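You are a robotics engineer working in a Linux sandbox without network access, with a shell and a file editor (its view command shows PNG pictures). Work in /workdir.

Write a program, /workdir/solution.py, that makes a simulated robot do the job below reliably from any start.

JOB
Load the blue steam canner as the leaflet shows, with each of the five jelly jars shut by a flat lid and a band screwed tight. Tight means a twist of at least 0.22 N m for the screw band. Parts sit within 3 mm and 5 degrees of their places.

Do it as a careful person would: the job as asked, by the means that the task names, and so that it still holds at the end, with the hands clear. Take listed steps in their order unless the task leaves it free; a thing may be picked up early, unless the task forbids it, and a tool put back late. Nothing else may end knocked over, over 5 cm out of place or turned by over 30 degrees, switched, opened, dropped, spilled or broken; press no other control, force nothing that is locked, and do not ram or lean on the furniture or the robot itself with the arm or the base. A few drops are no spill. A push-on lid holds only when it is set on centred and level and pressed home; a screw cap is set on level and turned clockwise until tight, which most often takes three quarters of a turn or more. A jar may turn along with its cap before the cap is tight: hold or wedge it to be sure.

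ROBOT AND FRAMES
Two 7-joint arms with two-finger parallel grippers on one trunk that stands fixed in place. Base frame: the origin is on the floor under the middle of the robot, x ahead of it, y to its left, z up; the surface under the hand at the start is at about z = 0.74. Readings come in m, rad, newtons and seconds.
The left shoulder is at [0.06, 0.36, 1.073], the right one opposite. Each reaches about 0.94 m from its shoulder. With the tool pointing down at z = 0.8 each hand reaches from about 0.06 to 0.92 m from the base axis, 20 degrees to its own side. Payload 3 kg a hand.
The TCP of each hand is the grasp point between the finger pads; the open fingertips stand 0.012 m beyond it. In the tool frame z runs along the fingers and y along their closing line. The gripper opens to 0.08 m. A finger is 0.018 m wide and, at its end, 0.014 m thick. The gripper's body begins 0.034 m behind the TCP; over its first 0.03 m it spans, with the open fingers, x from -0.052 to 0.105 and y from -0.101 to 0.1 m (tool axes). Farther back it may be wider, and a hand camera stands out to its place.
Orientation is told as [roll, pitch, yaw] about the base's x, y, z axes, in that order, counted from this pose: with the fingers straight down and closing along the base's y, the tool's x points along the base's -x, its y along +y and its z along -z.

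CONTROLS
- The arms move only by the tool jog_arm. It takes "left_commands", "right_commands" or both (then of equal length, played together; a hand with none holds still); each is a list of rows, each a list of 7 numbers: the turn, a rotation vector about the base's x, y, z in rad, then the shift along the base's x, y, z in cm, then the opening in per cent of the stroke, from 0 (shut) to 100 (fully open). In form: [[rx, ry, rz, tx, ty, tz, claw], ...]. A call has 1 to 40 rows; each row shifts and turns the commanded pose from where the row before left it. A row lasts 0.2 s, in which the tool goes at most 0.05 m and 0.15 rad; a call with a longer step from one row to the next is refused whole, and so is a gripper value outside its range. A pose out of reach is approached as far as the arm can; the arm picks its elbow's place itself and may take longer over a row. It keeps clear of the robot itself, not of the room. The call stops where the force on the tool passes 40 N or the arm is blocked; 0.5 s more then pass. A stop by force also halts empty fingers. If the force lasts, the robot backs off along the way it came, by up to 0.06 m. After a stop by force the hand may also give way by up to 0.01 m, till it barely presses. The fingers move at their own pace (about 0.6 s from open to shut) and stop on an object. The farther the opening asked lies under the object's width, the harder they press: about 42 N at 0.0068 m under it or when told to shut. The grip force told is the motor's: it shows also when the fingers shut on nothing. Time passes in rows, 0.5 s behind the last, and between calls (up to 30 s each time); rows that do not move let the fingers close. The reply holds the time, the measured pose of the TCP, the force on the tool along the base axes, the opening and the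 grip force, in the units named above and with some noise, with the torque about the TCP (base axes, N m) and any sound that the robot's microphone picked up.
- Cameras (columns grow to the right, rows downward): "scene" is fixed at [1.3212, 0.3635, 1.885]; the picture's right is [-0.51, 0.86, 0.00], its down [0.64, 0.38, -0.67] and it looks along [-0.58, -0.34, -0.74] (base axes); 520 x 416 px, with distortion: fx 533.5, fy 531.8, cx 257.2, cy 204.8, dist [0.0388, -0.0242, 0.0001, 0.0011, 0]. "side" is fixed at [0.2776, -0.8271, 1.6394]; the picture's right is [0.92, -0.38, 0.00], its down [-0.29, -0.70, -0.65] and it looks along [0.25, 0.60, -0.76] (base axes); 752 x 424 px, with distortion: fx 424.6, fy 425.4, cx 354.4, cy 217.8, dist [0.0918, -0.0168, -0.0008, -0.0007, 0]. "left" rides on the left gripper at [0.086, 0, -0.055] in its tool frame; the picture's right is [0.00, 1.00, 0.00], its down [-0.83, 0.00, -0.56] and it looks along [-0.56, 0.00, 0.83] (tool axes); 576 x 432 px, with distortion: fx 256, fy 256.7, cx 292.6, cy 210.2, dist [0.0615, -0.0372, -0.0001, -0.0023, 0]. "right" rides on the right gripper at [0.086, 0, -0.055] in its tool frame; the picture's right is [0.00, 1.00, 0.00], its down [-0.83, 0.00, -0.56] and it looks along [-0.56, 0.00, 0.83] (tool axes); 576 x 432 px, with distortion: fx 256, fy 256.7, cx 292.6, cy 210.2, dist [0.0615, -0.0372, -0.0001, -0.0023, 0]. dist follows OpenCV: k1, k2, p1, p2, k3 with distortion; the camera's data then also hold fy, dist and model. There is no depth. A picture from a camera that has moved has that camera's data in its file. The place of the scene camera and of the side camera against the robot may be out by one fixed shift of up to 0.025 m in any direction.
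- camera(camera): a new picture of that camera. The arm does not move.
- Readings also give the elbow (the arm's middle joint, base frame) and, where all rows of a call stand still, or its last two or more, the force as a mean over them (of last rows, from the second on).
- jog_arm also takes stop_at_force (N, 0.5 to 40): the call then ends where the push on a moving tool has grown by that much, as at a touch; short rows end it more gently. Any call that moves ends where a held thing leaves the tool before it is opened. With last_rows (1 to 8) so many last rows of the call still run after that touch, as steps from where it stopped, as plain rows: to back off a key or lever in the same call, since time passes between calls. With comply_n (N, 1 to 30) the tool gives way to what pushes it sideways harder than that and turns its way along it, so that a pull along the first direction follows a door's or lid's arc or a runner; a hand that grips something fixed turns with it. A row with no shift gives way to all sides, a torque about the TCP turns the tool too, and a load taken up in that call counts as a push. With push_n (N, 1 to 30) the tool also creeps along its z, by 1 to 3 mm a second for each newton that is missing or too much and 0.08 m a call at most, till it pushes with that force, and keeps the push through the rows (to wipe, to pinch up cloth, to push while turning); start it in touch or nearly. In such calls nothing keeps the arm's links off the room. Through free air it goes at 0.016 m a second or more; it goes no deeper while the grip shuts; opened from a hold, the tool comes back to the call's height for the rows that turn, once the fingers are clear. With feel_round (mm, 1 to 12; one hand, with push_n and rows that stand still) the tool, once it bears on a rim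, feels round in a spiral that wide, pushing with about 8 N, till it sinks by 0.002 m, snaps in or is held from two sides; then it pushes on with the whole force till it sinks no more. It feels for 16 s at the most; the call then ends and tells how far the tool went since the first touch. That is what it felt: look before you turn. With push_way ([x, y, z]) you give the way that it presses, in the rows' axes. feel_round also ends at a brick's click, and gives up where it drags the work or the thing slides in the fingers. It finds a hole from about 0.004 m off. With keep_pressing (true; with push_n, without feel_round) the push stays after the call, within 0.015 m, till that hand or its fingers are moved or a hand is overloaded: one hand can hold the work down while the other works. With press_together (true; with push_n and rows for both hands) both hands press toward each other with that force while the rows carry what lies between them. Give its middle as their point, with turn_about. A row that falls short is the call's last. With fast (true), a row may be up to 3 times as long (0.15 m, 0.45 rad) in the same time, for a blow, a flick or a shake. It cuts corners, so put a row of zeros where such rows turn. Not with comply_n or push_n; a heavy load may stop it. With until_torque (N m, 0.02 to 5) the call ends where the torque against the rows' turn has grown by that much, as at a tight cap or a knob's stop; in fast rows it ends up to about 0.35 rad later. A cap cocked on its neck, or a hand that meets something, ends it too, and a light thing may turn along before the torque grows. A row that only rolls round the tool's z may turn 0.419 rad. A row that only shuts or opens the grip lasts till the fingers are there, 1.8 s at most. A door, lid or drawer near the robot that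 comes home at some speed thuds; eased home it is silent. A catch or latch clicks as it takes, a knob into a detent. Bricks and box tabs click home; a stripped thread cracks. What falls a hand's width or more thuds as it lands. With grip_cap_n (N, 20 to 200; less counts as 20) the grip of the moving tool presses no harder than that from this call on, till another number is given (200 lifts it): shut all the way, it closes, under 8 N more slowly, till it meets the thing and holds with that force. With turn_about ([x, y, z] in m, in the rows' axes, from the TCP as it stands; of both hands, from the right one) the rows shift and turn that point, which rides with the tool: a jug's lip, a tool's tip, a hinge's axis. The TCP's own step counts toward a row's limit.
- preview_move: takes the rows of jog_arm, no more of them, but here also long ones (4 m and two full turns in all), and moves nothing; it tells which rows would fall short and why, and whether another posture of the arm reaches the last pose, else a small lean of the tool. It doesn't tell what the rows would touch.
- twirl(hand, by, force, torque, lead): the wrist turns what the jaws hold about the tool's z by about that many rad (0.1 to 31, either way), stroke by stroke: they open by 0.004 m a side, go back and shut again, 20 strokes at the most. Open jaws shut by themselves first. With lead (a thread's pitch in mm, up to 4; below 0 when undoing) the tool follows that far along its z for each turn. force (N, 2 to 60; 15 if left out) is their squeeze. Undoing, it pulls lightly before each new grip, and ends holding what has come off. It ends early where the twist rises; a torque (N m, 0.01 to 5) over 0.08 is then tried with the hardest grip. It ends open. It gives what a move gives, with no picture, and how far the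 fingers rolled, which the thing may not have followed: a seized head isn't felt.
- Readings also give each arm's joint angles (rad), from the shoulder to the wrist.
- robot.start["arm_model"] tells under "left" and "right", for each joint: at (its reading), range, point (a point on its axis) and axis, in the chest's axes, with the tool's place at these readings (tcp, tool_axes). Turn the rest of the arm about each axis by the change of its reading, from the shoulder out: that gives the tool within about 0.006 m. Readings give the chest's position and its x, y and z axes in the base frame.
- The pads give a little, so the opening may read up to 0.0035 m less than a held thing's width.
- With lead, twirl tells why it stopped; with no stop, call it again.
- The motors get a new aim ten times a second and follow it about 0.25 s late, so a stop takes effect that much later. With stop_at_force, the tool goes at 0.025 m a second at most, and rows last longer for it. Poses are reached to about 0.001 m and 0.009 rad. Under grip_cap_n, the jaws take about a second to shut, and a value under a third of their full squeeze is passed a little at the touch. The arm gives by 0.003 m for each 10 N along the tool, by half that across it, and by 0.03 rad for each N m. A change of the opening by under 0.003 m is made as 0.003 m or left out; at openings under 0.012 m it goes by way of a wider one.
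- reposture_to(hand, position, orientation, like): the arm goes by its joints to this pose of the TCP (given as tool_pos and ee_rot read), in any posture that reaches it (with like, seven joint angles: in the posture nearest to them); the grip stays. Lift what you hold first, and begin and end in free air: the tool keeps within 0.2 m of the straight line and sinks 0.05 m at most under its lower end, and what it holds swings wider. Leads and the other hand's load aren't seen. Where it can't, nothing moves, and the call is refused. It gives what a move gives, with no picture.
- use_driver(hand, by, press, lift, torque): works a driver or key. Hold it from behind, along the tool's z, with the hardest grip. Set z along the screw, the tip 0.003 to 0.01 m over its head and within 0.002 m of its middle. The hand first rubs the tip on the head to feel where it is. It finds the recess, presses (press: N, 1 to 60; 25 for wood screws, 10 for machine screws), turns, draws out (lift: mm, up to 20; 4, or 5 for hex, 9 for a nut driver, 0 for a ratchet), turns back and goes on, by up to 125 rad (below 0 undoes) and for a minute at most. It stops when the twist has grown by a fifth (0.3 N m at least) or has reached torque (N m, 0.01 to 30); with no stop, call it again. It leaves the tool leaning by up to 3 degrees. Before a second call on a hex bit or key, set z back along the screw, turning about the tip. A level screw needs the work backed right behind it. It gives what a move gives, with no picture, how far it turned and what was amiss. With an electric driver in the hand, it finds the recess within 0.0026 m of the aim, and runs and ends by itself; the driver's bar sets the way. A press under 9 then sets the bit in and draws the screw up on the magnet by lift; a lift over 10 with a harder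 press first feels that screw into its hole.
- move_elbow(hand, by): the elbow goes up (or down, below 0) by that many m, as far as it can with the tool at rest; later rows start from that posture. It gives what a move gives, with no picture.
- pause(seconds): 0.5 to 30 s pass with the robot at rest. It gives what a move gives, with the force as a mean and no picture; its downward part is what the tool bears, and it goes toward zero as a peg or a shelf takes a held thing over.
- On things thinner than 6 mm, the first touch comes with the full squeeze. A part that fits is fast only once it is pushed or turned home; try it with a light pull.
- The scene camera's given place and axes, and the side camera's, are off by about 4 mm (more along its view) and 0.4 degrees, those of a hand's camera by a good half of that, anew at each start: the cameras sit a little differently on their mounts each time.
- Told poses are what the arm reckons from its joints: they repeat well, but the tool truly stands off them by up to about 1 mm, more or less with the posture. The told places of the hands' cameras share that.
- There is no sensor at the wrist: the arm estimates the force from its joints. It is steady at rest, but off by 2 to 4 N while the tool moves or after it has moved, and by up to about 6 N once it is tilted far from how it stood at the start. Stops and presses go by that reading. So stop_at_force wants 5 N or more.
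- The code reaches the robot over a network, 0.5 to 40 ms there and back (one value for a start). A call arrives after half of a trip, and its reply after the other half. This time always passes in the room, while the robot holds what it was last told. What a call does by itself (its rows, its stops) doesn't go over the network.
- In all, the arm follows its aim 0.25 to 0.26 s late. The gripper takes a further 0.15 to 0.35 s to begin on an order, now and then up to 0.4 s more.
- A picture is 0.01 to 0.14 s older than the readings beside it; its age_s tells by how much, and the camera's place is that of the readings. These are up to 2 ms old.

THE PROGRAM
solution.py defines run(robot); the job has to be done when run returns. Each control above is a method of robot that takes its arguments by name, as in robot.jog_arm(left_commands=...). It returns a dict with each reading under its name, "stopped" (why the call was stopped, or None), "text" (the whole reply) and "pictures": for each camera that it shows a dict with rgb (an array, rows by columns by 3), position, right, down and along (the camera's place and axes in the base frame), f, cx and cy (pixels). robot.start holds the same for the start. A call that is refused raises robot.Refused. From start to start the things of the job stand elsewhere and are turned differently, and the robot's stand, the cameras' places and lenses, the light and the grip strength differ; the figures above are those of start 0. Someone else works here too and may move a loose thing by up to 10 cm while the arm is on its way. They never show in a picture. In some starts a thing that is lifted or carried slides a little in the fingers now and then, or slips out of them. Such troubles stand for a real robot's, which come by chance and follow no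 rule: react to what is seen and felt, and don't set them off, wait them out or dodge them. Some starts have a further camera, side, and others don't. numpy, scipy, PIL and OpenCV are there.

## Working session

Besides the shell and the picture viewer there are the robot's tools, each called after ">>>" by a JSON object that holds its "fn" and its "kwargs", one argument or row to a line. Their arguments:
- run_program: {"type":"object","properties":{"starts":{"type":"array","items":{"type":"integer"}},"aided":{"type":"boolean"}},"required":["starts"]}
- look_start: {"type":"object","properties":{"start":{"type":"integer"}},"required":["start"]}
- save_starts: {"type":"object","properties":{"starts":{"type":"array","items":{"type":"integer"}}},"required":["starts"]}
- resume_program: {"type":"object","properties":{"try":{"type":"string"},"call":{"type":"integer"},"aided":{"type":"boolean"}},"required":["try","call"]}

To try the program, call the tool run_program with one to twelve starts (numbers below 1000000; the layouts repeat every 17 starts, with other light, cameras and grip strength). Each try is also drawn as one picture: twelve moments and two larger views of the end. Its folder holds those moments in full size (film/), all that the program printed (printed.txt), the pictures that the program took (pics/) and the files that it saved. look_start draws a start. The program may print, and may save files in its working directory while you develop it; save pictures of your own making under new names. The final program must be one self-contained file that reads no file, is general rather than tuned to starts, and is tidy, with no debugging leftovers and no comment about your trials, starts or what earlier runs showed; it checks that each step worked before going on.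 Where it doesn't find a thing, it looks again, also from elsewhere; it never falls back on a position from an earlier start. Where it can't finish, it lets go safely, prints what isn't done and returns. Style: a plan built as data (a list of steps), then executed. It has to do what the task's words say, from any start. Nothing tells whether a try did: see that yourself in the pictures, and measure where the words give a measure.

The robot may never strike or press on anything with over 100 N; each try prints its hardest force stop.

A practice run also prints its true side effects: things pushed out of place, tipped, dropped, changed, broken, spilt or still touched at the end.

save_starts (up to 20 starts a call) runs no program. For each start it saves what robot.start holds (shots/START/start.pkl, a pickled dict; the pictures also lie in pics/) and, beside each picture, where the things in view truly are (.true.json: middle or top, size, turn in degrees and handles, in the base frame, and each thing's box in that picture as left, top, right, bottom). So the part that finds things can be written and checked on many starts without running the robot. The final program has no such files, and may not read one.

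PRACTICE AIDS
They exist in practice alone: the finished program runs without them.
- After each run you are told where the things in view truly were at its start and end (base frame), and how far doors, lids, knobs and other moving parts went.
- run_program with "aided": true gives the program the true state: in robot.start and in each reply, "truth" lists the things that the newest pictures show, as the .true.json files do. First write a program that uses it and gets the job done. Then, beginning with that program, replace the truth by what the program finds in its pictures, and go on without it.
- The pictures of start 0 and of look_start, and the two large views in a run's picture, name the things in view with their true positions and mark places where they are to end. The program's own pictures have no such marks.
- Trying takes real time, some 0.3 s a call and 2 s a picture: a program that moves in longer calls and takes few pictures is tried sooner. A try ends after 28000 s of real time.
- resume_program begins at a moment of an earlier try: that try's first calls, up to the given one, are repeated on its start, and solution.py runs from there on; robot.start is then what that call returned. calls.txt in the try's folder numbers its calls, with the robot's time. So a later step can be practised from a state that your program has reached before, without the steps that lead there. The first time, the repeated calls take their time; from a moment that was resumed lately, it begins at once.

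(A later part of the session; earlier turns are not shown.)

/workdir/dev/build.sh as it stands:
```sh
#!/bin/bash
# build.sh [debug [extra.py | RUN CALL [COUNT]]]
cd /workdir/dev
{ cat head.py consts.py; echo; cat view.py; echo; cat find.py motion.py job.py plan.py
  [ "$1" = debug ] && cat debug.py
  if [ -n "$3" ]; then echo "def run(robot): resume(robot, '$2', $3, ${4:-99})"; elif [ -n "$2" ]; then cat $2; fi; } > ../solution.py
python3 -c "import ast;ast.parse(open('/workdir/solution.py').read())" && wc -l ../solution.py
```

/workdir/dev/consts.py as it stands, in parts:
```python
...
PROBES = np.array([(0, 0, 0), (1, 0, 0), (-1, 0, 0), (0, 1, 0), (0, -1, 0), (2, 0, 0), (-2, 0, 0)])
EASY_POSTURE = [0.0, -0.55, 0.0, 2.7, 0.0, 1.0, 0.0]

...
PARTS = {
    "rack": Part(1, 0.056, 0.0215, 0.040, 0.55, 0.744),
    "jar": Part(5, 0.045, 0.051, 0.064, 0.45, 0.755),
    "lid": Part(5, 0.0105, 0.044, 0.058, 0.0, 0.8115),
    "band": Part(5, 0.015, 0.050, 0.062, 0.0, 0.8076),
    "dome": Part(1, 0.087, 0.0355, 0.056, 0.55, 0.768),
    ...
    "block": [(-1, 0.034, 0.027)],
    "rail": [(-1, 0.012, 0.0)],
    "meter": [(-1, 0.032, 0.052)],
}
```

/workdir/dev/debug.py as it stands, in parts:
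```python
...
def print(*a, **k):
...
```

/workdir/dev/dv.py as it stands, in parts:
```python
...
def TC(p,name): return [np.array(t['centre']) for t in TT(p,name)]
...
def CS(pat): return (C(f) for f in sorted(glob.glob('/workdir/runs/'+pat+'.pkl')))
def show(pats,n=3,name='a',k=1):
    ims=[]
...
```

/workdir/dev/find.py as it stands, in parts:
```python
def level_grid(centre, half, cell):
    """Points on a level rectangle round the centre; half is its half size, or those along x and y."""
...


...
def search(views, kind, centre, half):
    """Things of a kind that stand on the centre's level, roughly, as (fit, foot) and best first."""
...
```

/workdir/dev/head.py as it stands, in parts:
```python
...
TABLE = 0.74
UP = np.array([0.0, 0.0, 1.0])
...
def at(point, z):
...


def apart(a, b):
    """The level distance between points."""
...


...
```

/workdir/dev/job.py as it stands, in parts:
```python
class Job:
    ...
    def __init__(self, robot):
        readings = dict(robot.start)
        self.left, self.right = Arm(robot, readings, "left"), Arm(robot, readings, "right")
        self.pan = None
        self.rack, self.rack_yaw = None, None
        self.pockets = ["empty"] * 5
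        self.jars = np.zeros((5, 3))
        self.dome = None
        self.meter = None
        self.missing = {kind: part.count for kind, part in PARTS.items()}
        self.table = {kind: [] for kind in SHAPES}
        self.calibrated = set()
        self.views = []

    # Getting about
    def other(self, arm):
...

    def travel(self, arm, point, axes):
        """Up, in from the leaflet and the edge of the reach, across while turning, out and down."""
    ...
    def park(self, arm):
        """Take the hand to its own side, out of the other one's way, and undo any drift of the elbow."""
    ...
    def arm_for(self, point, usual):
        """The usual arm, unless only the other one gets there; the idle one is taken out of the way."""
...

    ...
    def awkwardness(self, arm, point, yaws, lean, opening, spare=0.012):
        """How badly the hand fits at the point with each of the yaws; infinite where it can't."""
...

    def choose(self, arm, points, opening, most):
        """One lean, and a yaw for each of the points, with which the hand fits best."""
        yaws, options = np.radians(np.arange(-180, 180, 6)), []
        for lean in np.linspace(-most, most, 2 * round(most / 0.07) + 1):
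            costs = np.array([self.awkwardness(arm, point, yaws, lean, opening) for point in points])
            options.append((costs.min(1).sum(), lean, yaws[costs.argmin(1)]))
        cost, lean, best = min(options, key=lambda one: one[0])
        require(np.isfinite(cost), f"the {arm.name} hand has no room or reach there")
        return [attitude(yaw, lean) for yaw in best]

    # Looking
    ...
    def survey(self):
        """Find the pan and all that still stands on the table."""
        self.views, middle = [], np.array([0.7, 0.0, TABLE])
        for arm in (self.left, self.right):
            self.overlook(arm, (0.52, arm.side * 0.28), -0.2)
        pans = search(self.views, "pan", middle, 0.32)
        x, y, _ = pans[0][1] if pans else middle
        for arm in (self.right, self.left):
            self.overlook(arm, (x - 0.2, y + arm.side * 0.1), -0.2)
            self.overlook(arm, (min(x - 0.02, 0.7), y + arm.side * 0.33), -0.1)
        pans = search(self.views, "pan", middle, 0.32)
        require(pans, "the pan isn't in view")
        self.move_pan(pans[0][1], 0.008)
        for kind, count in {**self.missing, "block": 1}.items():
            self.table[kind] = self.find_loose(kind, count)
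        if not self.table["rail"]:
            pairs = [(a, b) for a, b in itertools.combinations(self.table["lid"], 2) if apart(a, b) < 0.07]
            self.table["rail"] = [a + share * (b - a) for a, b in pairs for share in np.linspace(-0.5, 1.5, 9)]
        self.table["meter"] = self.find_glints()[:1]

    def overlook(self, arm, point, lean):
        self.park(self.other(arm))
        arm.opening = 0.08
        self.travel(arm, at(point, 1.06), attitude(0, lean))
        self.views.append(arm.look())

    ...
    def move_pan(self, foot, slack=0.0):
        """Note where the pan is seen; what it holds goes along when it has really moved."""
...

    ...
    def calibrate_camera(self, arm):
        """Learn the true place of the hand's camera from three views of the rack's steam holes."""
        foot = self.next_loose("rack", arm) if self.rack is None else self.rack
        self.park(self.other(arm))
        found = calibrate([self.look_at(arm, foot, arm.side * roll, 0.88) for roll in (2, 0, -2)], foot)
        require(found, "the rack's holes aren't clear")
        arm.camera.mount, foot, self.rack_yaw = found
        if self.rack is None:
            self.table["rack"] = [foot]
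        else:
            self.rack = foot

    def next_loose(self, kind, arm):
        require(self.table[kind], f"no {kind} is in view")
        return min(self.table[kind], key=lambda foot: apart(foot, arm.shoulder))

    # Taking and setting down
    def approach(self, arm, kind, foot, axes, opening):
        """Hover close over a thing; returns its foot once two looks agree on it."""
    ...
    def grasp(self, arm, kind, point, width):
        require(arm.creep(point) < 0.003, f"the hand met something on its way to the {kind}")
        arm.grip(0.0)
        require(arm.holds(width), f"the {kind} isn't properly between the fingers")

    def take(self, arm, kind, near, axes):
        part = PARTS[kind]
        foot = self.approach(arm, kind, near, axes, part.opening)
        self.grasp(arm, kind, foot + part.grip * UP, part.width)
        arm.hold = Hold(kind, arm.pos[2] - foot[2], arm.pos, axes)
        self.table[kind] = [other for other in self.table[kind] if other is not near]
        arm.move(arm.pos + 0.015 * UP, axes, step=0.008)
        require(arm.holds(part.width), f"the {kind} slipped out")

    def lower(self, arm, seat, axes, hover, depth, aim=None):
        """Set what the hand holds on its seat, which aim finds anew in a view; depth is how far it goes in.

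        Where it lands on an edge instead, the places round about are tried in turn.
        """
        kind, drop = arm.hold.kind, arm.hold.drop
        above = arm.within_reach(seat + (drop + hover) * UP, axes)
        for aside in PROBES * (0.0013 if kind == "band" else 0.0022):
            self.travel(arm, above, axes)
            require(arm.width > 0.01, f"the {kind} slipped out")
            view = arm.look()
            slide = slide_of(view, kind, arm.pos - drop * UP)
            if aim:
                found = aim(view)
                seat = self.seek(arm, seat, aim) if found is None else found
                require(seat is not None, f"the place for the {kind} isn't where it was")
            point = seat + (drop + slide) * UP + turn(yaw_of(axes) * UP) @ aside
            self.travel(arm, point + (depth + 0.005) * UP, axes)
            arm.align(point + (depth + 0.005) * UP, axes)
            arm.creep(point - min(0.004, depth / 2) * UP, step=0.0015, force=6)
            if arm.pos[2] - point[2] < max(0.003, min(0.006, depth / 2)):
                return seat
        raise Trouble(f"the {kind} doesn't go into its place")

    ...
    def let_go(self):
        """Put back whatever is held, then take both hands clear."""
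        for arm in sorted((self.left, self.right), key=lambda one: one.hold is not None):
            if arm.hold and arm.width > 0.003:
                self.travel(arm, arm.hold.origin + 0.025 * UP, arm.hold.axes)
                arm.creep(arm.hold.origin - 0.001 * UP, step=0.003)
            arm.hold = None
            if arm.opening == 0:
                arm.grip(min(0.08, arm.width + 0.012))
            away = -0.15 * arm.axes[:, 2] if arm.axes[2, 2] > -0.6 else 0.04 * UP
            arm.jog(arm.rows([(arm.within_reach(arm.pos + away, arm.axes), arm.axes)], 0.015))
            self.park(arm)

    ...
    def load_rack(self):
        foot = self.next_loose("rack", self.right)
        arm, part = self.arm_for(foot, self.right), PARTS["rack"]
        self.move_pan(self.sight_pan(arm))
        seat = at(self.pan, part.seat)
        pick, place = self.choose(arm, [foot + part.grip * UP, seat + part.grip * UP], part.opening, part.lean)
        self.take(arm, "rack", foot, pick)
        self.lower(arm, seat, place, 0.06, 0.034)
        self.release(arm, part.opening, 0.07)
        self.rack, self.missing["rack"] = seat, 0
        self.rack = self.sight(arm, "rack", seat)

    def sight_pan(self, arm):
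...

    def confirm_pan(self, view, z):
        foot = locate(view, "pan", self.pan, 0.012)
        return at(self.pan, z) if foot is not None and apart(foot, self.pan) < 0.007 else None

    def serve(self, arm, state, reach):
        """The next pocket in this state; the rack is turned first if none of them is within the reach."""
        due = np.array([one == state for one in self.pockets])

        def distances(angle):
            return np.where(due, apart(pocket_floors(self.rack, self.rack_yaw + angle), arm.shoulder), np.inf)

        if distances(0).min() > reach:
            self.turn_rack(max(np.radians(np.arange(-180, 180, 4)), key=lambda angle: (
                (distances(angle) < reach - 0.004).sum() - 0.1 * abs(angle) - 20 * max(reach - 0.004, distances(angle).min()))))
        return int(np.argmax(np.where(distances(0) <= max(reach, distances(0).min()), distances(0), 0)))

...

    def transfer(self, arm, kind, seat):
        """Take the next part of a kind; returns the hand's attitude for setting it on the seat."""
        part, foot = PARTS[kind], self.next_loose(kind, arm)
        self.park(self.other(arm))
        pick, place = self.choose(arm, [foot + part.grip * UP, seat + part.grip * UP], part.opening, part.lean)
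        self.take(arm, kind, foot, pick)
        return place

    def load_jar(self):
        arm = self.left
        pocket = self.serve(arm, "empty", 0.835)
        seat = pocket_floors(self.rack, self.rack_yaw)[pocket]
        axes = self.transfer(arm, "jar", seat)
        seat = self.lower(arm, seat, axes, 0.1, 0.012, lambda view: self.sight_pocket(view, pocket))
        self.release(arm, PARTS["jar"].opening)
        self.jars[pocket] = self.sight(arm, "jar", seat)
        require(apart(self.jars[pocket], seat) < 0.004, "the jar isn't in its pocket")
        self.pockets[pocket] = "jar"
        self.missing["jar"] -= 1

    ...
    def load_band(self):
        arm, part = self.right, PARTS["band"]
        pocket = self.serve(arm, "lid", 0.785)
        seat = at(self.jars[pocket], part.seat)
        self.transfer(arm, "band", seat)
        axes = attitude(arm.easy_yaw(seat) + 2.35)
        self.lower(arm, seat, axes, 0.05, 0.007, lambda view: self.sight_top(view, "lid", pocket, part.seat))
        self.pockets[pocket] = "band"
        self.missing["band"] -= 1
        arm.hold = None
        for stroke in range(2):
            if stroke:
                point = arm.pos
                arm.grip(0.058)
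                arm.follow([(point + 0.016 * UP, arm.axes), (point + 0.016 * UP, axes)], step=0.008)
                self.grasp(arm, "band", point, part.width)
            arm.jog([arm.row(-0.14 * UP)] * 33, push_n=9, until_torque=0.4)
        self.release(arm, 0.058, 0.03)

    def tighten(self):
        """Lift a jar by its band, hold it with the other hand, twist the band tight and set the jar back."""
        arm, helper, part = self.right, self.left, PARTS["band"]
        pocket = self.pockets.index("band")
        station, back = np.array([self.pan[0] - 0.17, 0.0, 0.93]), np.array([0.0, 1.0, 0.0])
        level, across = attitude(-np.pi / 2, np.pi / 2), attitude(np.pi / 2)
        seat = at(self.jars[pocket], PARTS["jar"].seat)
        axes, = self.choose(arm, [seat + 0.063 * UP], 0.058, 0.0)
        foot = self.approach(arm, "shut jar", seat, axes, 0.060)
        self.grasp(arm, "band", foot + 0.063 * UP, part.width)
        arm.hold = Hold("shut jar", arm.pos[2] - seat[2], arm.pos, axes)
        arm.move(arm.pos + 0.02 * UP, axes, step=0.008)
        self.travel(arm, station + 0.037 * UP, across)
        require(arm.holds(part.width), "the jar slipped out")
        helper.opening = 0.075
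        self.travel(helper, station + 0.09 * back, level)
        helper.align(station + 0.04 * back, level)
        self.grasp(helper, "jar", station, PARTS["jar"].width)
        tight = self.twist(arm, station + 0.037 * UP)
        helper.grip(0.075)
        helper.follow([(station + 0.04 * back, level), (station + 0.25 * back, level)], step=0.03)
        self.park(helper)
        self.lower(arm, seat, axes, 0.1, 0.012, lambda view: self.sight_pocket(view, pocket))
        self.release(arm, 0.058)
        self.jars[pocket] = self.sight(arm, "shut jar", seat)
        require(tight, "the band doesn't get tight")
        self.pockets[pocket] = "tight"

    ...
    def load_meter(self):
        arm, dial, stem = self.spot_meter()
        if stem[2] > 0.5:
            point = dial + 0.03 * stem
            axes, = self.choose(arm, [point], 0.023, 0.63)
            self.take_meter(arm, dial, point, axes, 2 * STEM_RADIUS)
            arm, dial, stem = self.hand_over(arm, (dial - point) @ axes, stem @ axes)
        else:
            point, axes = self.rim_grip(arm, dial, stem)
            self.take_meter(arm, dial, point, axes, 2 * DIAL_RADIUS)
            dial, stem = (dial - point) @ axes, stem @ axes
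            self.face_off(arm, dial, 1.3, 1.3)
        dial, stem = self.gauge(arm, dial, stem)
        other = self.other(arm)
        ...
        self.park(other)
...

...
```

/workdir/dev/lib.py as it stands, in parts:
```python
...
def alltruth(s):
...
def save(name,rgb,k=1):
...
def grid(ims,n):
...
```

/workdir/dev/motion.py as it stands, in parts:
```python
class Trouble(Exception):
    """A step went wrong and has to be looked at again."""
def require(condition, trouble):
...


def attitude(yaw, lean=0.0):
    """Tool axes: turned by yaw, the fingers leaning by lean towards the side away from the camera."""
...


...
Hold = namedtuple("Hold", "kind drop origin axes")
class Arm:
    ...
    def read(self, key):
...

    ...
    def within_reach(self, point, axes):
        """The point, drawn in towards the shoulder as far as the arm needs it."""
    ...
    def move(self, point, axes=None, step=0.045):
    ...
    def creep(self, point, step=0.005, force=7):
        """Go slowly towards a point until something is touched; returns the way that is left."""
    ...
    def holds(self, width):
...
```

```bash
cd /workdir; grep -h "lower band" runs/01[6-9]*/log.txt | sed -e 's/.*left //' | awk '{printf "%s ", $1}'; echo; grep -B3 "lower band" runs/019*/log.txt | grep -e touch -e "force on the tool" | sed -e 's/.*start\([0-9]*\).log.txt-/\1 /' -e 's/stopped in row.*//' -e 's/  */ /g' | cut -c1-150 | head -40
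```

```text
0.1 0.1 -0.1 -0.1 -0.1 2.9 0.0 0.4 0.2 0.0 0.2 0.3 0.1 0.1 0.1 0.0 0.0 -0.3 0.3 0.1 -0.1 -0.1 0.1 -0.8 0.4 0.3 0.2 0.4 0.1 0.1 0.2 0.3 1.8 0.1 -0.1 0.0 2.5 0.1 -0.1 -0.1 -0.1 
0 428.1 #267 right jog_arm {'stop_at_force': 6} [ 0.6667 -0.1453 0.8231] yaw -2.81 F [ 1.2 -2.1 1.8] T [0.11 0.32 0.13] w 0.0502 
0 568.5 #343 right jog_arm {'stop_at_force': 6} [ 0.6321 -0.0844 0.8224] yaw -2.70 F [ 1.3 -0.9 0.4] T [0.07 0.2 0.14] w 0.0505 
0 700.0 #415 right jog_arm {'stop_at_force': 6} [ 0.6206 -0.1974 0.8231] yaw -2.87 F [ 2. -0.8 2.2] T [0.1 0.43 0.08] w 0.0505 
0 837.8 #490 right jog_arm {'stop_at_force': 6} [ 0.5636 -0.0991 0.8227] yaw -2.67 F [1. 0.1 1.2] T [-0.15 0.23 0.16] w 0.0502 
0 1026.8 #593 right jog_arm {'stop_at_force': 6} [ 0.556 -0.17 0.8226] yaw -2.77 F [ 2.2 -2.3 1.6] T [0.22 0.31 0.06] w 0.0502 
1 696.3 #418 right jog_arm {'stop_at_force': 6} [ 0.7879 -0.0853 0.8228] yaw -2.78 F [-0.3 0.9 1.7] T [-0.09 -0.11 -0.14] w 0.0508 
2 522.7 #338 right jog_arm {'stop_at_force': 6} [ 0.794 -0.0898 0.8223] yaw -2.79 F [-3. -2.2 -0.6] T [ 0.3 -0.29 0.17] w 0.0508 
5 741.6 #431 right jog_arm {'stop_at_force': 6} [ 0.7062 -0.0178 0.8227] yaw -2.67 F [-0.1 0.9 1.1] T [0.07 0.23 0.03] w 0.0508 
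5 879.9 #511 right jog_arm {'stop_at_force': 6} [ 0.7237 -0.084 0.8217] yaw -2.75 F [-0.2 1.5 2.4] T [-0.24 0.12 -0.08] w 0.0502 
5 1062.0 #618 right jog_arm {'stop_at_force': 6} [0.7452 0.0178 0.8232] yaw -2.65 F [-0.3 -0.7 3.1] T [0.23 0.18 0.04] w 0.0502 
5 1193.9 #690 right jog_arm {'stop_at_force': 6} [ 0.7014 -0.0384 0.8232] yaw -2.68 F [-0.4 0.9 1.8] T [-0.09 -0.12 0.01] w 0.0502 
6 641.9 #404 right jog_arm {'stop_at_force': 6} [ 0.8154 -0.1507 0.8228] yaw -2.88 F [ 0. -0.6 0.1] T [-0.04 0.09 -0.09] w 0.0502 
6 772.1 #472 right jog_arm {'stop_at_force': 6} [ 0.7706 -0.0446 0.8227] yaw -2.73 F [ 0.4 -1.3 0.5] T [ 0. -0.04 -0.02] w 0.0508 
6 925.3 #562 right jog_arm {'stop_at_force': 6} [ 0.7568 -0.1131 0.8226] yaw -2.81 F [ 0.8 -0.6 0.9] T [ 0.04 -0.06 0.17] w 0.0504 
6 1120.5 #675 right jog_arm {'stop_at_force': 6} [ 0.7721 -0.0416 0.8223] yaw -2.72 F [ 0.9 -1.3 0.9] T [ 0.05 -0.01 -0.02] w 0.0502 
6 1264.0 #752 right jog_arm {'stop_at_force': 6} [ 0.7524 -0.1085 0.8227] yaw -2.80 F [ 1.1 -1.9 0. ] T [-0.03 -0.04 -0.01] w 0.0508 
7 418.1 #268 right jog_arm {'stop_at_force': 6} [0.7177 0.0235 0.8222] yaw -2.62 F [0.4 1.3 0.9] T [-0.12 -0.11 0.05] w 0.0503 
7 680.0 #470 right jog_arm {'stop_at_force': 6} [0.6745 0.0784 0.8242] yaw -2.52 F [-0.3 0.3 1. ] T [-0.29 -0.01 -0.06] w 0.0503 
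7 834.4 #565 right jog_arm {'stop_at_force': 6} [ 0.6781 -0.0354 0.8233] yaw -2.66 F [-0.5 1. -0.1] T [-0.1 0.05 0.14] w 0.0503 
7 1041.7 #680 right jog_arm {'stop_at_force': 6} [0.61 0.0558 0.8222] yaw -2.51 F [0.3 1.6 0.8] T [-0.05 0.11 0.06] w 0.0507 
7 1189.4 #767 right jog_arm {'stop_at_force': 6} [ 0.6111 -0.0141 0.8227] yaw -2.59 F [1. 1.2 0.3] T [-0.11 0.1 0.09] w 0.0503 
8 460.2 #285 right jog_arm {'stop_at_force': 6} [ 0.7684 -0.0707 0.8242] yaw -2.77 F [-1.3 -1.7 2.8] T [ 0.18 -0.18 0.15] w 0.0506 
8 590.3 #354 right jog_arm {'stop_at_force': 6} [ 0.7132 -0.0284 0.8236] yaw -2.68 F [-1.3 -0.2 0.6] T [ 0.1 -0.15 0.13] w 0.0506 
8 721.1 #425 right jog_arm {'stop_at_force': 6} [ 0.7477 -0.1387 0.8231] yaw -2.84 F [-1.3 1.2 0.7] T [-0.05 -0.26 0.05] w 0.0506 
8 860.2 #501 right jog_arm {'stop_at_force': 6} [ 0.6575 -0.0687 0.8231] yaw -2.70 F [-2.2 1.2 1.4] T [-0.15 -0.29 0.14] w 0.0504 
8 993.9 #576 right jog_arm {'stop_at_force': 6} [ 0.6788 -0.1367 0.8227] yaw -2.81 F [1. 1.5 1.3] T [-0.13 0.01 0.13] w 0.0504 
```

```bash
cd /workdir; python3 -c "
exec(open('dev/dv.py').read())
show(['019_start9/c0320*','019_start9/c0326*','019_start9/c0329*'],3)
"
```

```text
(no output)
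```

View /workdir/v/a.png

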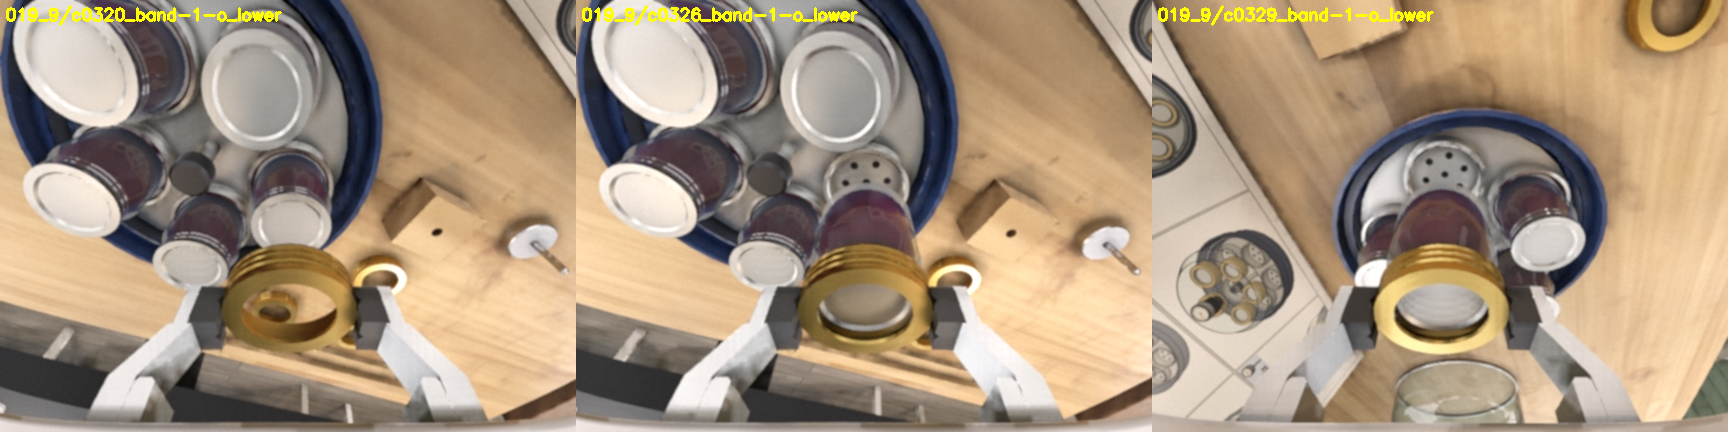

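```bash
cd /workdir; grep -n -e "STEP.*band" -e PRINT runs/019_start1/log.txt | cut -c1-140; grep "find_loose \[band" runs/019_start1/log.txt | tail -2 | cut -c1-250;  grep -e "STEP.*band" -e PRINT runs/019_start2/log.txt | cut -c1-140; grep "find_loose \[band" runs/019_start2/log.txt | tail -2 | cut -c1-250; ls runs/019_start1/state* | tail -3; ls runs/019_start2/state* | tail -3
```

```text
21:  79.8 PRINT #37 rack into the pan: the right arm was stopped in row 4 (right hand): the held thing left the tool; the commanded pose is 
167: 521.6 STEP #316 band 1 on its jar
180: 582.4 STEP #341 band 1 tight
192: 672.2 STEP #403 band 2 on its jar
206: 732.4 STEP #427 band 2 tight
218: 810.3 STEP #477 band 3 on its jar
220: 810.3 PRINT #477 band 3 on its jar: the right hand has no room or reach there 
228: 849.7 PRINT #496 band 3 on its jar: the right hand has no room or reach there 
236: 885.2 PRINT #515 band 3 on its jar: the right hand has no room or reach there 
244: 921.2 PRINT #534 band 3 on its jar: the right hand has no room or reach there 
246: 925.7 PRINT #538 Not done: band 3 on its jar, band 3 tight, band 4 on its jar, band 4 tight, band 5 on its jar, band 5 tight, dome on t
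 877.8 #514 find_loose [band 3] -> [[ 0.6967 -0.272   0.74  ] [ 0.6687 -0.446   0.74  ] [ 0.5627 -0.13    0.74  ]] 
 913.4 #533 find_loose [band 3] -> [[ 0.6967 -0.272   0.74  ] [ 0.6687 -0.448   0.74  ] [ 0.5627 -0.13    0.74  ]] 
 478.9 STEP #310 band 1 on its jar
 556.6 STEP #347 band 1 tight
 572.7 PRINT #357 band 1 tight: the right arm was stopped in row 5 (right hand): the held thing left the tool; the commanded pose is now the
 684.4 STEP #423 band 2 on its jar
 694.4 PRINT #431 band 2 on its jar: the hand met something on its way to the band 
 742.8 PRINT #458 band 2 on its jar: the hand met something on its way to the band 
 791.1 PRINT #485 band 2 on its jar: the hand met something on its way to the band 
 839.1 PRINT #512 band 2 on its jar: the hand met something on its way to the band 
 848.9 PRINT #517 Not done: band 2 on its jar, band 2 tight, band 3 on its jar, band 3 tight, band 4 on its jar, band 4 tight, band 5 on its
 773.9 #476 find_loose [band 4] -> [[ 0.7512 -0.2396  0.74  ] [ 0.6632 -0.4536  0.74  ] [ 0.6632 -0.3336  0.74  ] [ 0.6432 -0.2596  0.74  ]] 
 822.5 #503 find_loose [band 4] -> [[ 0.7512 -0.2396  0.74  ] [ 0.6632 -0.3336  0.74  ] [ 0.6632 -0.4536  0.74  ] [ 0.6432 -0.2596  0.74  ]] 
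runs/019_start1/state_0403.pkl
runs/019_start1/state_0427.pkl
runs/019_start1/state_0477.pkl
runs/019_start2/state_0310.pkl
runs/019_start2/state_0347.pkl
runs/019_start2/state_0423.pkl
```

```bash
cd /workdir; dev/lg 019_start2 423 431 230; dev/lg 019_start1 477 496 200 | head -12; python3 -c "
exec(open('dev/dv.py').read())
import glob
print(glob.glob('runs/019_start1/c04[89]*'))
show(['019_start2/c042[5-9]*','019_start1/c049[0-3]*'],2)
"
```

```text
 684.4 #423 locate shut jar [ 0.793 -0.0905] moved [ 0.7 -0.5] fit 0.64 err [-1. 0.5] z0.755 tilt 0
 684.4 STEP #423 band 2 on its jar
 684.4 #423 serve [right lid 0.7850] -> 1 
 684.4 #423 choose [right [[ 0.6432 -0.2596 0.755 ] [ 0.7047 -0.0182 0.8226]] 0.0620 0.0000] -> [A(1.47,-0.00) A(1.26,-0.00)] 
 687.6 #425 locate band [ 0.6446 -0.2602] moved [ 1.4 -0.6] fit 0.44 err [-0.4 -0.2] z0.740 tilt 0
 689.2 #427 locate band [ 0.6443 -0.2605] moved [-0.3 -0.3] fit 0.48 err [-0.7 -0.5] z0.740 tilt 0
 694.4 #431 right {f7} [ 0.6447 -0.2604 0.7605] yaw 1.46 F [-1.1 -4.4 -0.5] T [ 0.43 -0.02 0.15] w 0.0625 touch5
 694.4 PRINT #431 band 2 on its jar: the hand met something on its way to the band 
 810.3 #477 locate shut jar [ 0.7899 -0.0853] moved [2.3 0. ] fit 0.63 err [ 0.9 -0.3] z0.755 tilt 0
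 810.3 STEP #477 band 3 on its jar
 810.3 #477 serve [right lid 0.7850] -> 0 
 810.3 PRINT #477 band 3 on its jar: the right hand has no room or reach there 
 842.0 #495 serve [right lid 0.7850] -> 0 
 849.7 PRINT #496 band 3 on its jar: the right hand has no room or reach there 
['runs/019_start1/c0493_band-3-o_survey.pkl', 'runs/019_start1/c0486_band-3-o_survey.pkl', 'runs/019_start1/c0483_band-3-o_survey.pkl', 'runs/019_start1/c0490_band-3-o_survey.pkl', 'runs/019_start1/c0495_band-3-o_survey.pkl', 'runs/019_start1/c0488_band-3-o_survey.pkl']
```

View /workdir/v/a.png

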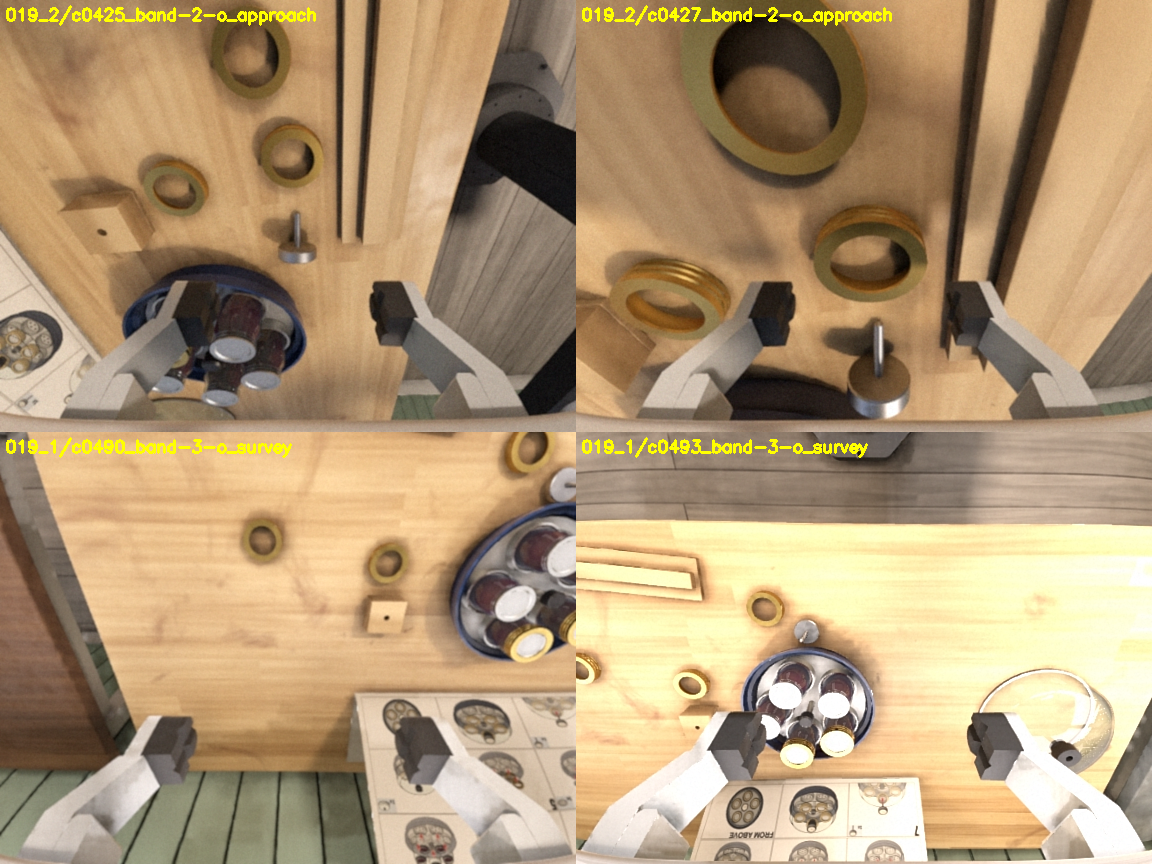

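```bash
cd /workdir; python3 -c "
exec(open('dev/dv.py').read())
for s in (2,1,0):
    T=lib.alltruth(s)
    for t in T: print(s,{k:t[k] for k in t if k in ('name','centre','size','yaw','foot_top_z')}) if s==2 and 'jelly' not in t['name'] or 'stand' in t['name'] or 'rail' in t['name'] else None
"
```

```text
2 {'name': 'canner pan', 'centre': [0.76, -0.04, 0.759], 'size': [0.22, 0.22, 0.038], 'yaw': -90.0, 'foot_top_z': [0.74, 0.778]}
2 {'name': 'jar rack', 'centre': [0.817, -0.427, 0.771], 'size': [0.188, 0.188, 0.062], 'yaw': 87.0, 'foot_top_z': [0.74, 0.802]}
2 {'name': 'flat sealing lid', 'centre': [0.573, -0.194, 0.76], 'size': [0.046, 0.046, 0.004], 'yaw': -90.0, 'foot_top_z': [0.758, 0.761]}
2 {'name': 'flat sealing lid', 'centre': [0.573, -0.257, 0.76], 'size': [0.046, 0.046, 0.004], 'yaw': -90.0, 'foot_top_z': [0.758, 0.761]}
2 {'name': 'flat sealing lid', 'centre': [0.573, -0.32, 0.76], 'size': [0.046, 0.046, 0.004], 'yaw': -90.0, 'foot_top_z': [0.758, 0.761]}
2 {'name': 'flat sealing lid', 'centre': [0.573, -0.383, 0.76], 'size': [0.046, 0.046, 0.004], 'yaw': -90.0, 'foot_top_z': [0.758, 0.761]}
2 {'name': 'flat sealing lid', 'centre': [0.573, -0.446, 0.76], 'size': [0.046, 0.046, 0.004], 'yaw': -90.0, 'foot_top_z': [0.758, 0.761]}
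2 {'name': 'glass canner dome', 'centre': [0.926, 0.303, 0.787], 'size': [0.205, 0.205, 0.094], 'yaw': 85.0, 'foot_top_z': [0.74, 0.834]}
2 {'name': 'dial thermometer', 'centre': [0.648, -0.18, 0.752], 'size': [0.04, 0.04, 0.047], 'yaw': 59.0, 'foot_top_z': [0.721, 0.783]}
2 {'name': 'screw band', 'centre': [0.593, -0.105, 0.746], 'size': [0.052, 0.052, 0.013], 'yaw': -92.0, 'foot_top_z': [0.74, 0.753]}
2 {'name': 'screw band', 'centre': [0.645, -0.26, 0.746], 'size': [0.052, 0.052, 0.013], 'yaw': -90.0, 'foot_top_z': [0.74, 0.753]}
```

```bash
cd /workdir; python3 -c "
exec(open('dev/dv.py').read())
ims=[]
for p,v in CS('019_start2/c0425*'):
  for z in (0.74,0.748,0.758):
    g=level_grid(np.array([0.60,-0.22,z]),(0.08,0.1),0.0004)
    im=v.read(v.picture['rgb'],g).copy()
    for x in np.arange(0.52,0.681,0.01): cv2.line(im,(0,int((x-0.52)/0.0004)),(25 if round(x*100)%5==0 else 10,int((x-0.52)/0.0004)),(255,0,0),1)
    for y in np.arange(-0.32,-0.119,0.01): cv2.line(im,(int((y+0.32)/0.0004),0),(int((y+0.32)/0.0004),25 if round(y*100)%5==0 else 10),(255,0,0),1)
    ims.append(im)
save('a',grid(ims,3),1)
"
```

```text
(no output)
```

View /workdir/v/a.png

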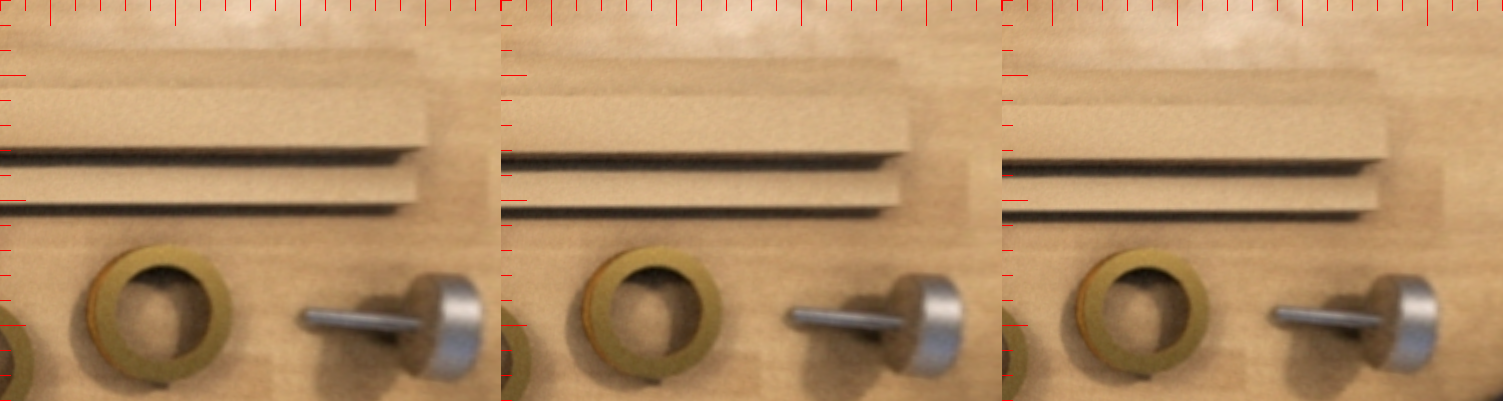

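```bash
cd /workdir; grep -e "STEP" -e "left the tool" runs/01[2-9]*/log.txt | grep -B1 "jog_arm.*left the tool" | grep -v '^--' | sed -e 's/runs.//' -e 's/.log.txt//' -e 's/  */ /g' -e 's/yaw.*stopped in/ /' | cut -c1-110; echo; for s in 0 5 6 7 8; do grep -e "push_n" runs/019_start$s/log.txt | sed -e 's/.*\[ *[-0-9.]* *[-0-9.]* *\(0\.8[0-9]*\) *\] yaw.* w [0-9.]* */\1/' | cut -c1-8 | tr '\n' ' '; echo; done; grep -h " slide " runs/019*/log.txt | awk '$5!="0.0" && $4!="shut" || $4=="shut" && $6!="0.0"' | cut -c1-100
```

```text
012_start0: 538.5 STEP #280 lid 3 on its jar
012_start0: 807.6 #429 right jog_arm {} [ 0.485 -0.3526 0.8945]   row 8 (right hand): the held thing left the 
013_start0: 784.5 STEP #455 band 4 on its jar
013_start0: 804.5 #466 right jog_arm {} [ 0.4921 -0.5212 0.8952]   row 7 (right hand): the held thing left the
013_start4:1087.7 STEP #637 dome on the pan
013_start4:1114.8 #652 left jog_arm {} [0.7337 0.3882 0.9219]   row 3 (left hand): the held thing left the too
017_start9: 581.5 STEP #339 band 1 tight
017_start9: 801.8 #520 right jog_arm {} [ 0.5903 -0.0037 0.9719]   row 4 (right hand): the held thing left the
019_start0: 868.6 STEP #499 band 4 tight
019_start0: 886.3 #510 right jog_arm {} [ 0.5637 -0.0988 0.967 ]   row 4 (right hand): the held thing left the
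019_start1: 55.8 STEP #22 rack into the pan
019_start1: 79.8 #37 right jog_arm {} [ 0.7762 -0.4791 0.8948]   row 4 (right hand): the held thing left the t
019_start2: 556.6 STEP #347 band 1 tight
019_start2: 572.7 #357 right jog_arm {} [ 0.7944 -0.089 0.8393]   row 5 (right hand): the held thing left the 

0.8205 0.8188 0.8199 0.8178 0.8206 0.8187 0.8201 0.8179 0.8204 0.8178 
0.8197 0.8169 0.82 0.8178 0.8191 0.8171 0.8204 0.8178 0.8205 0.8178 
0.82 0.8183 0.8194 0.8167 0.8198 0.8176 0.8197 0.8171 0.82 0.8172 
0.8194 0.8176st 0.8187 0.8158 0.8205 0.8178st 0.8193 0.8174 0.8202 0.818 
0.8189 0.8164 0.8198 0.8169 0.8199 0.8168 0.8205 0.8176 0.8203 0.8179 
 345.9 #189 slide jar 10.4 true [ 0.3  0.5 -4.8] tilt 1
 164.5 #69 slide rack -2.4 true [-0.1 -0.6 -0.4] tilt 0
  83.0 #38 slide rack -2.6 true [-0.4 -2.   0. ] tilt 0
 137.9 #65 slide jar 5.2 true [-0.7  0.2 -5.7] tilt 2
 511.8 #326 slide band 5.8 true [-164.3  -63.1 -118. ] tilt 0
```

```bash
cd /workdir/dev; python3 - <<'E'
import re
def sub(f, a, b):
    s=open(f).read(); assert s.count(a)==1,(f,a,s.count(a)); open(f,'w').write(s.replace(a,b))
sub('consts.py','''    "rail": [(-1, 0.012, 0.0)],
    "meter": [(-1, 0.032, 0.052)],
''','''    "rail": [(-1, 0.012, 0.0), (-1, 0.031, -0.010)],
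    "meter": [(-1, 0.032, 0.040), (-1, 0.02, 0.0505)],
    "bump": [(-1, 0.0, 0.003)],
''')
sub('job.py','''    def choose(self, arm, points, opening, most):
        """One lean, and a yaw for each of the points, with which the hand fits best."""
        yaws, options = np.radians(np.arange(-180, 180, 6)), []
        for lean in np.linspace(-most, most, 2 * round(most / 0.07) + 1):
            costs = np.array([self.awkwardness(arm, point, yaws, lean, opening) for point in points])
            options.append((costs.min(1).sum(), lean, yaws[costs.argmin(1)]))
        cost, lean, best = min(options, key=lambda one: one[0])
        require(np.isfinite(cost), f"the {arm.name} hand has no room or reach there")
        return [attitude(yaw, lean) for yaw in best]
''','''    def choose(self, arm, picks, place, opening, most):
        """The number of the pick that suits the hand best, and its attitudes there and at the place, with one lean."""
        options = []
        for lean in np.linspace(-most, most, 2 * round(most / 0.07) + 1):
            *costs, later = (self.awkwardness(arm, point, YAWS, lean, opening) for point in (*picks, place))
            options += [(cost.min() + later.min(), number, YAWS[[cost.argmin(), later.argmin()]], lean)
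                        for number, cost in enumerate(costs)]
        cost, number, yaws, lean = min(options, key=lambda one: one[0])
        require(np.isfinite(cost), f"the {arm.name} hand has no room or reach there")
        return number, *attitude(yaws, lean)
''')
sub('consts.py','EASY_POSTURE =','YAWS = np.radians(np.arange(-180, 180, 6))\nEASY_POSTURE =')
sub('job.py','''        pans = search(self.views, "pan", middle, 0.32)
        x, y, _ = pans[0][1] if pans else middle
''','''        x, y, _ = self.find_pan(middle) if self.pan is None else self.pan
''')
sub('job.py','''        pans = search(self.views, "pan", middle, 0.32)
        require(pans, "the pan isn't in view")
        self.move_pan(pans[0][1], 0.008)
''','''        foot = self.find_pan(None)
        require(foot is not None, "the pan isn't in view")
        self.move_pan(foot, 0.008)
''')
sub('job.py','''        self.views, middle = [], np.array([0.7, 0.0, TABLE])
''','''        self.views = []
''')
sub('job.py','self.find_pan(middle)','self.find_pan(MIDDLE)')
sub('job.py','''    def overlook(self''','''    def find_pan(self, otherwise):
        """The pan's foot in the survey's views; once it is covered, going by the dome's knob."""
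        kind, z = ("pan", TABLE) if self.dome is None else ("dome", self.dome[2])
        found = search(self.views, kind, at(MIDDLE, z), 0.32)
        return at(found[0][1], TABLE) if found else otherwise

    def overlook(self''')
sub('consts.py','YAWS =','MIDDLE = np.array([0.7, 0.0, TABLE])\nYAWS =')
sub('job.py','np.linspace(-0.5, 1.5, 9)','np.linspace(-0.35, 1.35, 8)')
sub('job.py','''        require(arm.creep(point) < 0.003, f"the hand met something on its way to the {kind}")
''','''        if arm.creep(point) > 0.003:
            self.table["bump"] += [arm.pos + arm.axes @ (0, side * (arm.width / 2 + 0.007), 0.012) for side in (-1, 1)]
            raise Trouble(f"the hand met something on its way to the {kind}")
        self.table["bump"] = []
''')
sub('job.py','max(0.003, min(0.006, depth / 2))','np.clip(depth - 0.0013, 0.003, 0.006)')
sub('job.py','''                self.travel(arm, arm.hold.origin + 0.025 * UP, arm.hold.axes)
''','''                self.travel(arm, arm.within_reach(arm.hold.origin + 0.08 * UP, arm.hold.axes), arm.hold.axes)
''')
sub('job.py','''        foot = self.next_loose("rack", self.right)
        arm, part = self.arm_for(foot, self.right), PARTS["rack"]
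        self.move_pan(self.sight_pan(arm))
        seat = at(self.pan, part.seat)
        pick, place = self.choose(arm, [foot + part.grip * UP, seat + part.grip * UP], part.opening, part.lean)
        self.take(arm, "rack", foot, pick)
        self.lower(arm, seat, place, 0.06, 0.034)
''','''        arm, part = self.arm_for(self.loose("rack")[0], self.right), PARTS["rack"]
        self.move_pan(self.sight_pan(arm))
        seat = at(self.pan, part.seat)
        self.lower(arm, seat, self.fetch(arm, "rack", seat), 0.06, 0.034)
''')
sub('job.py','self.next_loose("rack", arm) if','self.loose("rack")[0] if')
sub('job.py','''    def next_loose(self, kind, arm):
        require(self.table[kind], f"no {kind} is in view")
        return min(self.table[kind], key=lambda foot: apart(foot, arm.shoulder))
''','''    def loose(self, kind):
        require(self.table[kind], f"no {kind} is in view")
        return self.table[kind]
''')
sub('job.py','''    def take(self, arm, kind, near, axes):
        part = PARTS[kind]
        foot = self.approach(arm, kind, near, axes, part.opening)
        self.grasp(arm, kind, foot + part.grip * UP, part.width)
        arm.hold = Hold(kind, arm.pos[2] - foot[2], arm.pos, axes)
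        self.table[kind] = [other for other in self.table[kind] if other is not near]
        arm.move(arm.pos + 0.015 * UP, axes, step=0.008)
        require(arm.holds(part.width), f"the {kind} slipped out")
''','''    def fetch(self, arm, kind, seat):
        """Take the handiest part of a kind off the table; returns the hand's attitude for setting it on the seat."""
        part, feet = PARTS[kind], self.loose(kind)
        self.park(self.other(arm))
        number, pick, place = self.choose(arm, feet + part.grip * UP, seat + part.grip * UP, part.opening, part.lean)
        foot = self.approach(arm, kind, feet[number], pick, part.opening)
        self.grasp(arm, kind, foot + part.grip * UP, part.width)
        arm.hold = Hold(kind, arm.pos[2] - foot[2], arm.pos, pick)
        del feet[number]
        arm.move(arm.pos + 0.015 * UP, pick, step=0.008)
        require(arm.holds(part.width), f"the {kind} slipped out")
        return place
''')
s=open('job.py').read()
a=s.index('    def transfer('); b=s.index('    def load_jar(')
s=s[:a]+s[b:]; s=s.replace('self.transfer(','self.fetch(')
a=s.index('    def confirm_pan('); b=s.index('    def serve(')
s=s[:a]+s[b:]
open('job.py','w').write(s)
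sub('job.py','''        axes = self.fetch(arm, "dome", seat)
        self.lower(arm, seat, axes, 0.07, 0.012, lambda view: self.confirm_pan(view, part.seat))
''','''        self.lower(arm, seat, self.fetch(arm, "dome", seat), 0.07, 0.012)
''')
sub('job.py','axes, = self.choose(arm, [seat + 0.063 * UP], 0.058, 0.0)','_, axes, _ = self.choose(arm, [seat + 0.063 * UP], seat + 0.063 * UP, 0.058, 0.0)')
sub('job.py','axes, = self.choose(arm, [point], 0.023, 0.63)','_, axes, _ = self.choose(arm, [point], point, 0.023, 0.63)')
sub('job.py','''        self.pockets[pocket] = "band"
        self.missing["band"] -= 1
        arm.hold = None
        for stroke in range(2):
            if stroke:
''','''        self.pockets[pocket] = "band"
        self.missing["band"] -= 1
        home, arm.hold = seat[2] + arm.hold.drop - 0.004, None
        for stroke in range(4):
            if stroke > 1 and arm.pos[2] < home:
                break
            if stroke:
''')
E
python3 - <<'E'
exec(open('/workdir/dev/dv.py').read())
import time
for r,pat in (('019_start6','*thermome_survey'),('019_start5','*thermome_survey'),('019_start0','*thermome_survey'),('019_start7','*thermome_survey')):
    P=list(CS(r+'/'+pat))
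    for i in range(0,min(len(P),12),6):
        vs=[v for p,v in P[i:i+6]]; t=time.time()
        tr=[TC(p,'dome') for p,v in P[i:i+6] if TC(p,'dome')][0]
        print(r,[(round(float(a),2),b.round(3)) for a,b in search(vs,'dome',at(MIDDLE,0.768),0.32)[:2]],[(round(float(a),2),b.round(3)) for a,b in search(vs,'pan',MIDDLE,0.32)[:2]],tr,round(time.time()-t,1))
E
```

```text
019_start6 [(0.32, array([ 0.81 , -0.092,  0.768])), (0.12, array([ 0.942, -0.082,  0.768]))] [] [array([ 0.811, -0.09 ,  0.815])] 1.5
019_start6 [(0.32, array([ 0.81 , -0.092,  0.768])), (0.12, array([ 0.944, -0.084,  0.768]))] [] [array([ 0.811, -0.09 ,  0.815])] 1.3
019_start5 [(0.32, array([ 0.762, -0.04 ,  0.768])), (0.11, array([ 0.886, -0.15 ,  0.768]))] [] [array([ 0.761, -0.04 ,  0.815])] 1.1
019_start5 [(0.32, array([ 0.76 , -0.04 ,  0.768])), (0.11, array([ 0.892, -0.162,  0.768]))] [(0.19, array([ 0.758, -0.04 ,  0.74 ]))] [array([ 0.761, -0.04 ,  0.815])] 1.0
019_start0 [(0.32, array([ 0.606, -0.138,  0.768])), (0.12, array([ 0.996, -0.298,  0.768]))] [(0.16, array([ 0.604, -0.136,  0.74 ]))] [array([ 0.608, -0.138,  0.815])] 0.8
019_start7 [(0.33, array([0.658, 0.022, 0.768])), (0.11, array([ 0.84 , -0.188,  0.768]))] [(0.2, array([0.656, 0.024, 0.74 ]))] [array([0.658, 0.021, 0.815])] 0.9
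```

```bash
cd /workdir; dev/build.sh debug
```

```text
1255 ../solution.py
```

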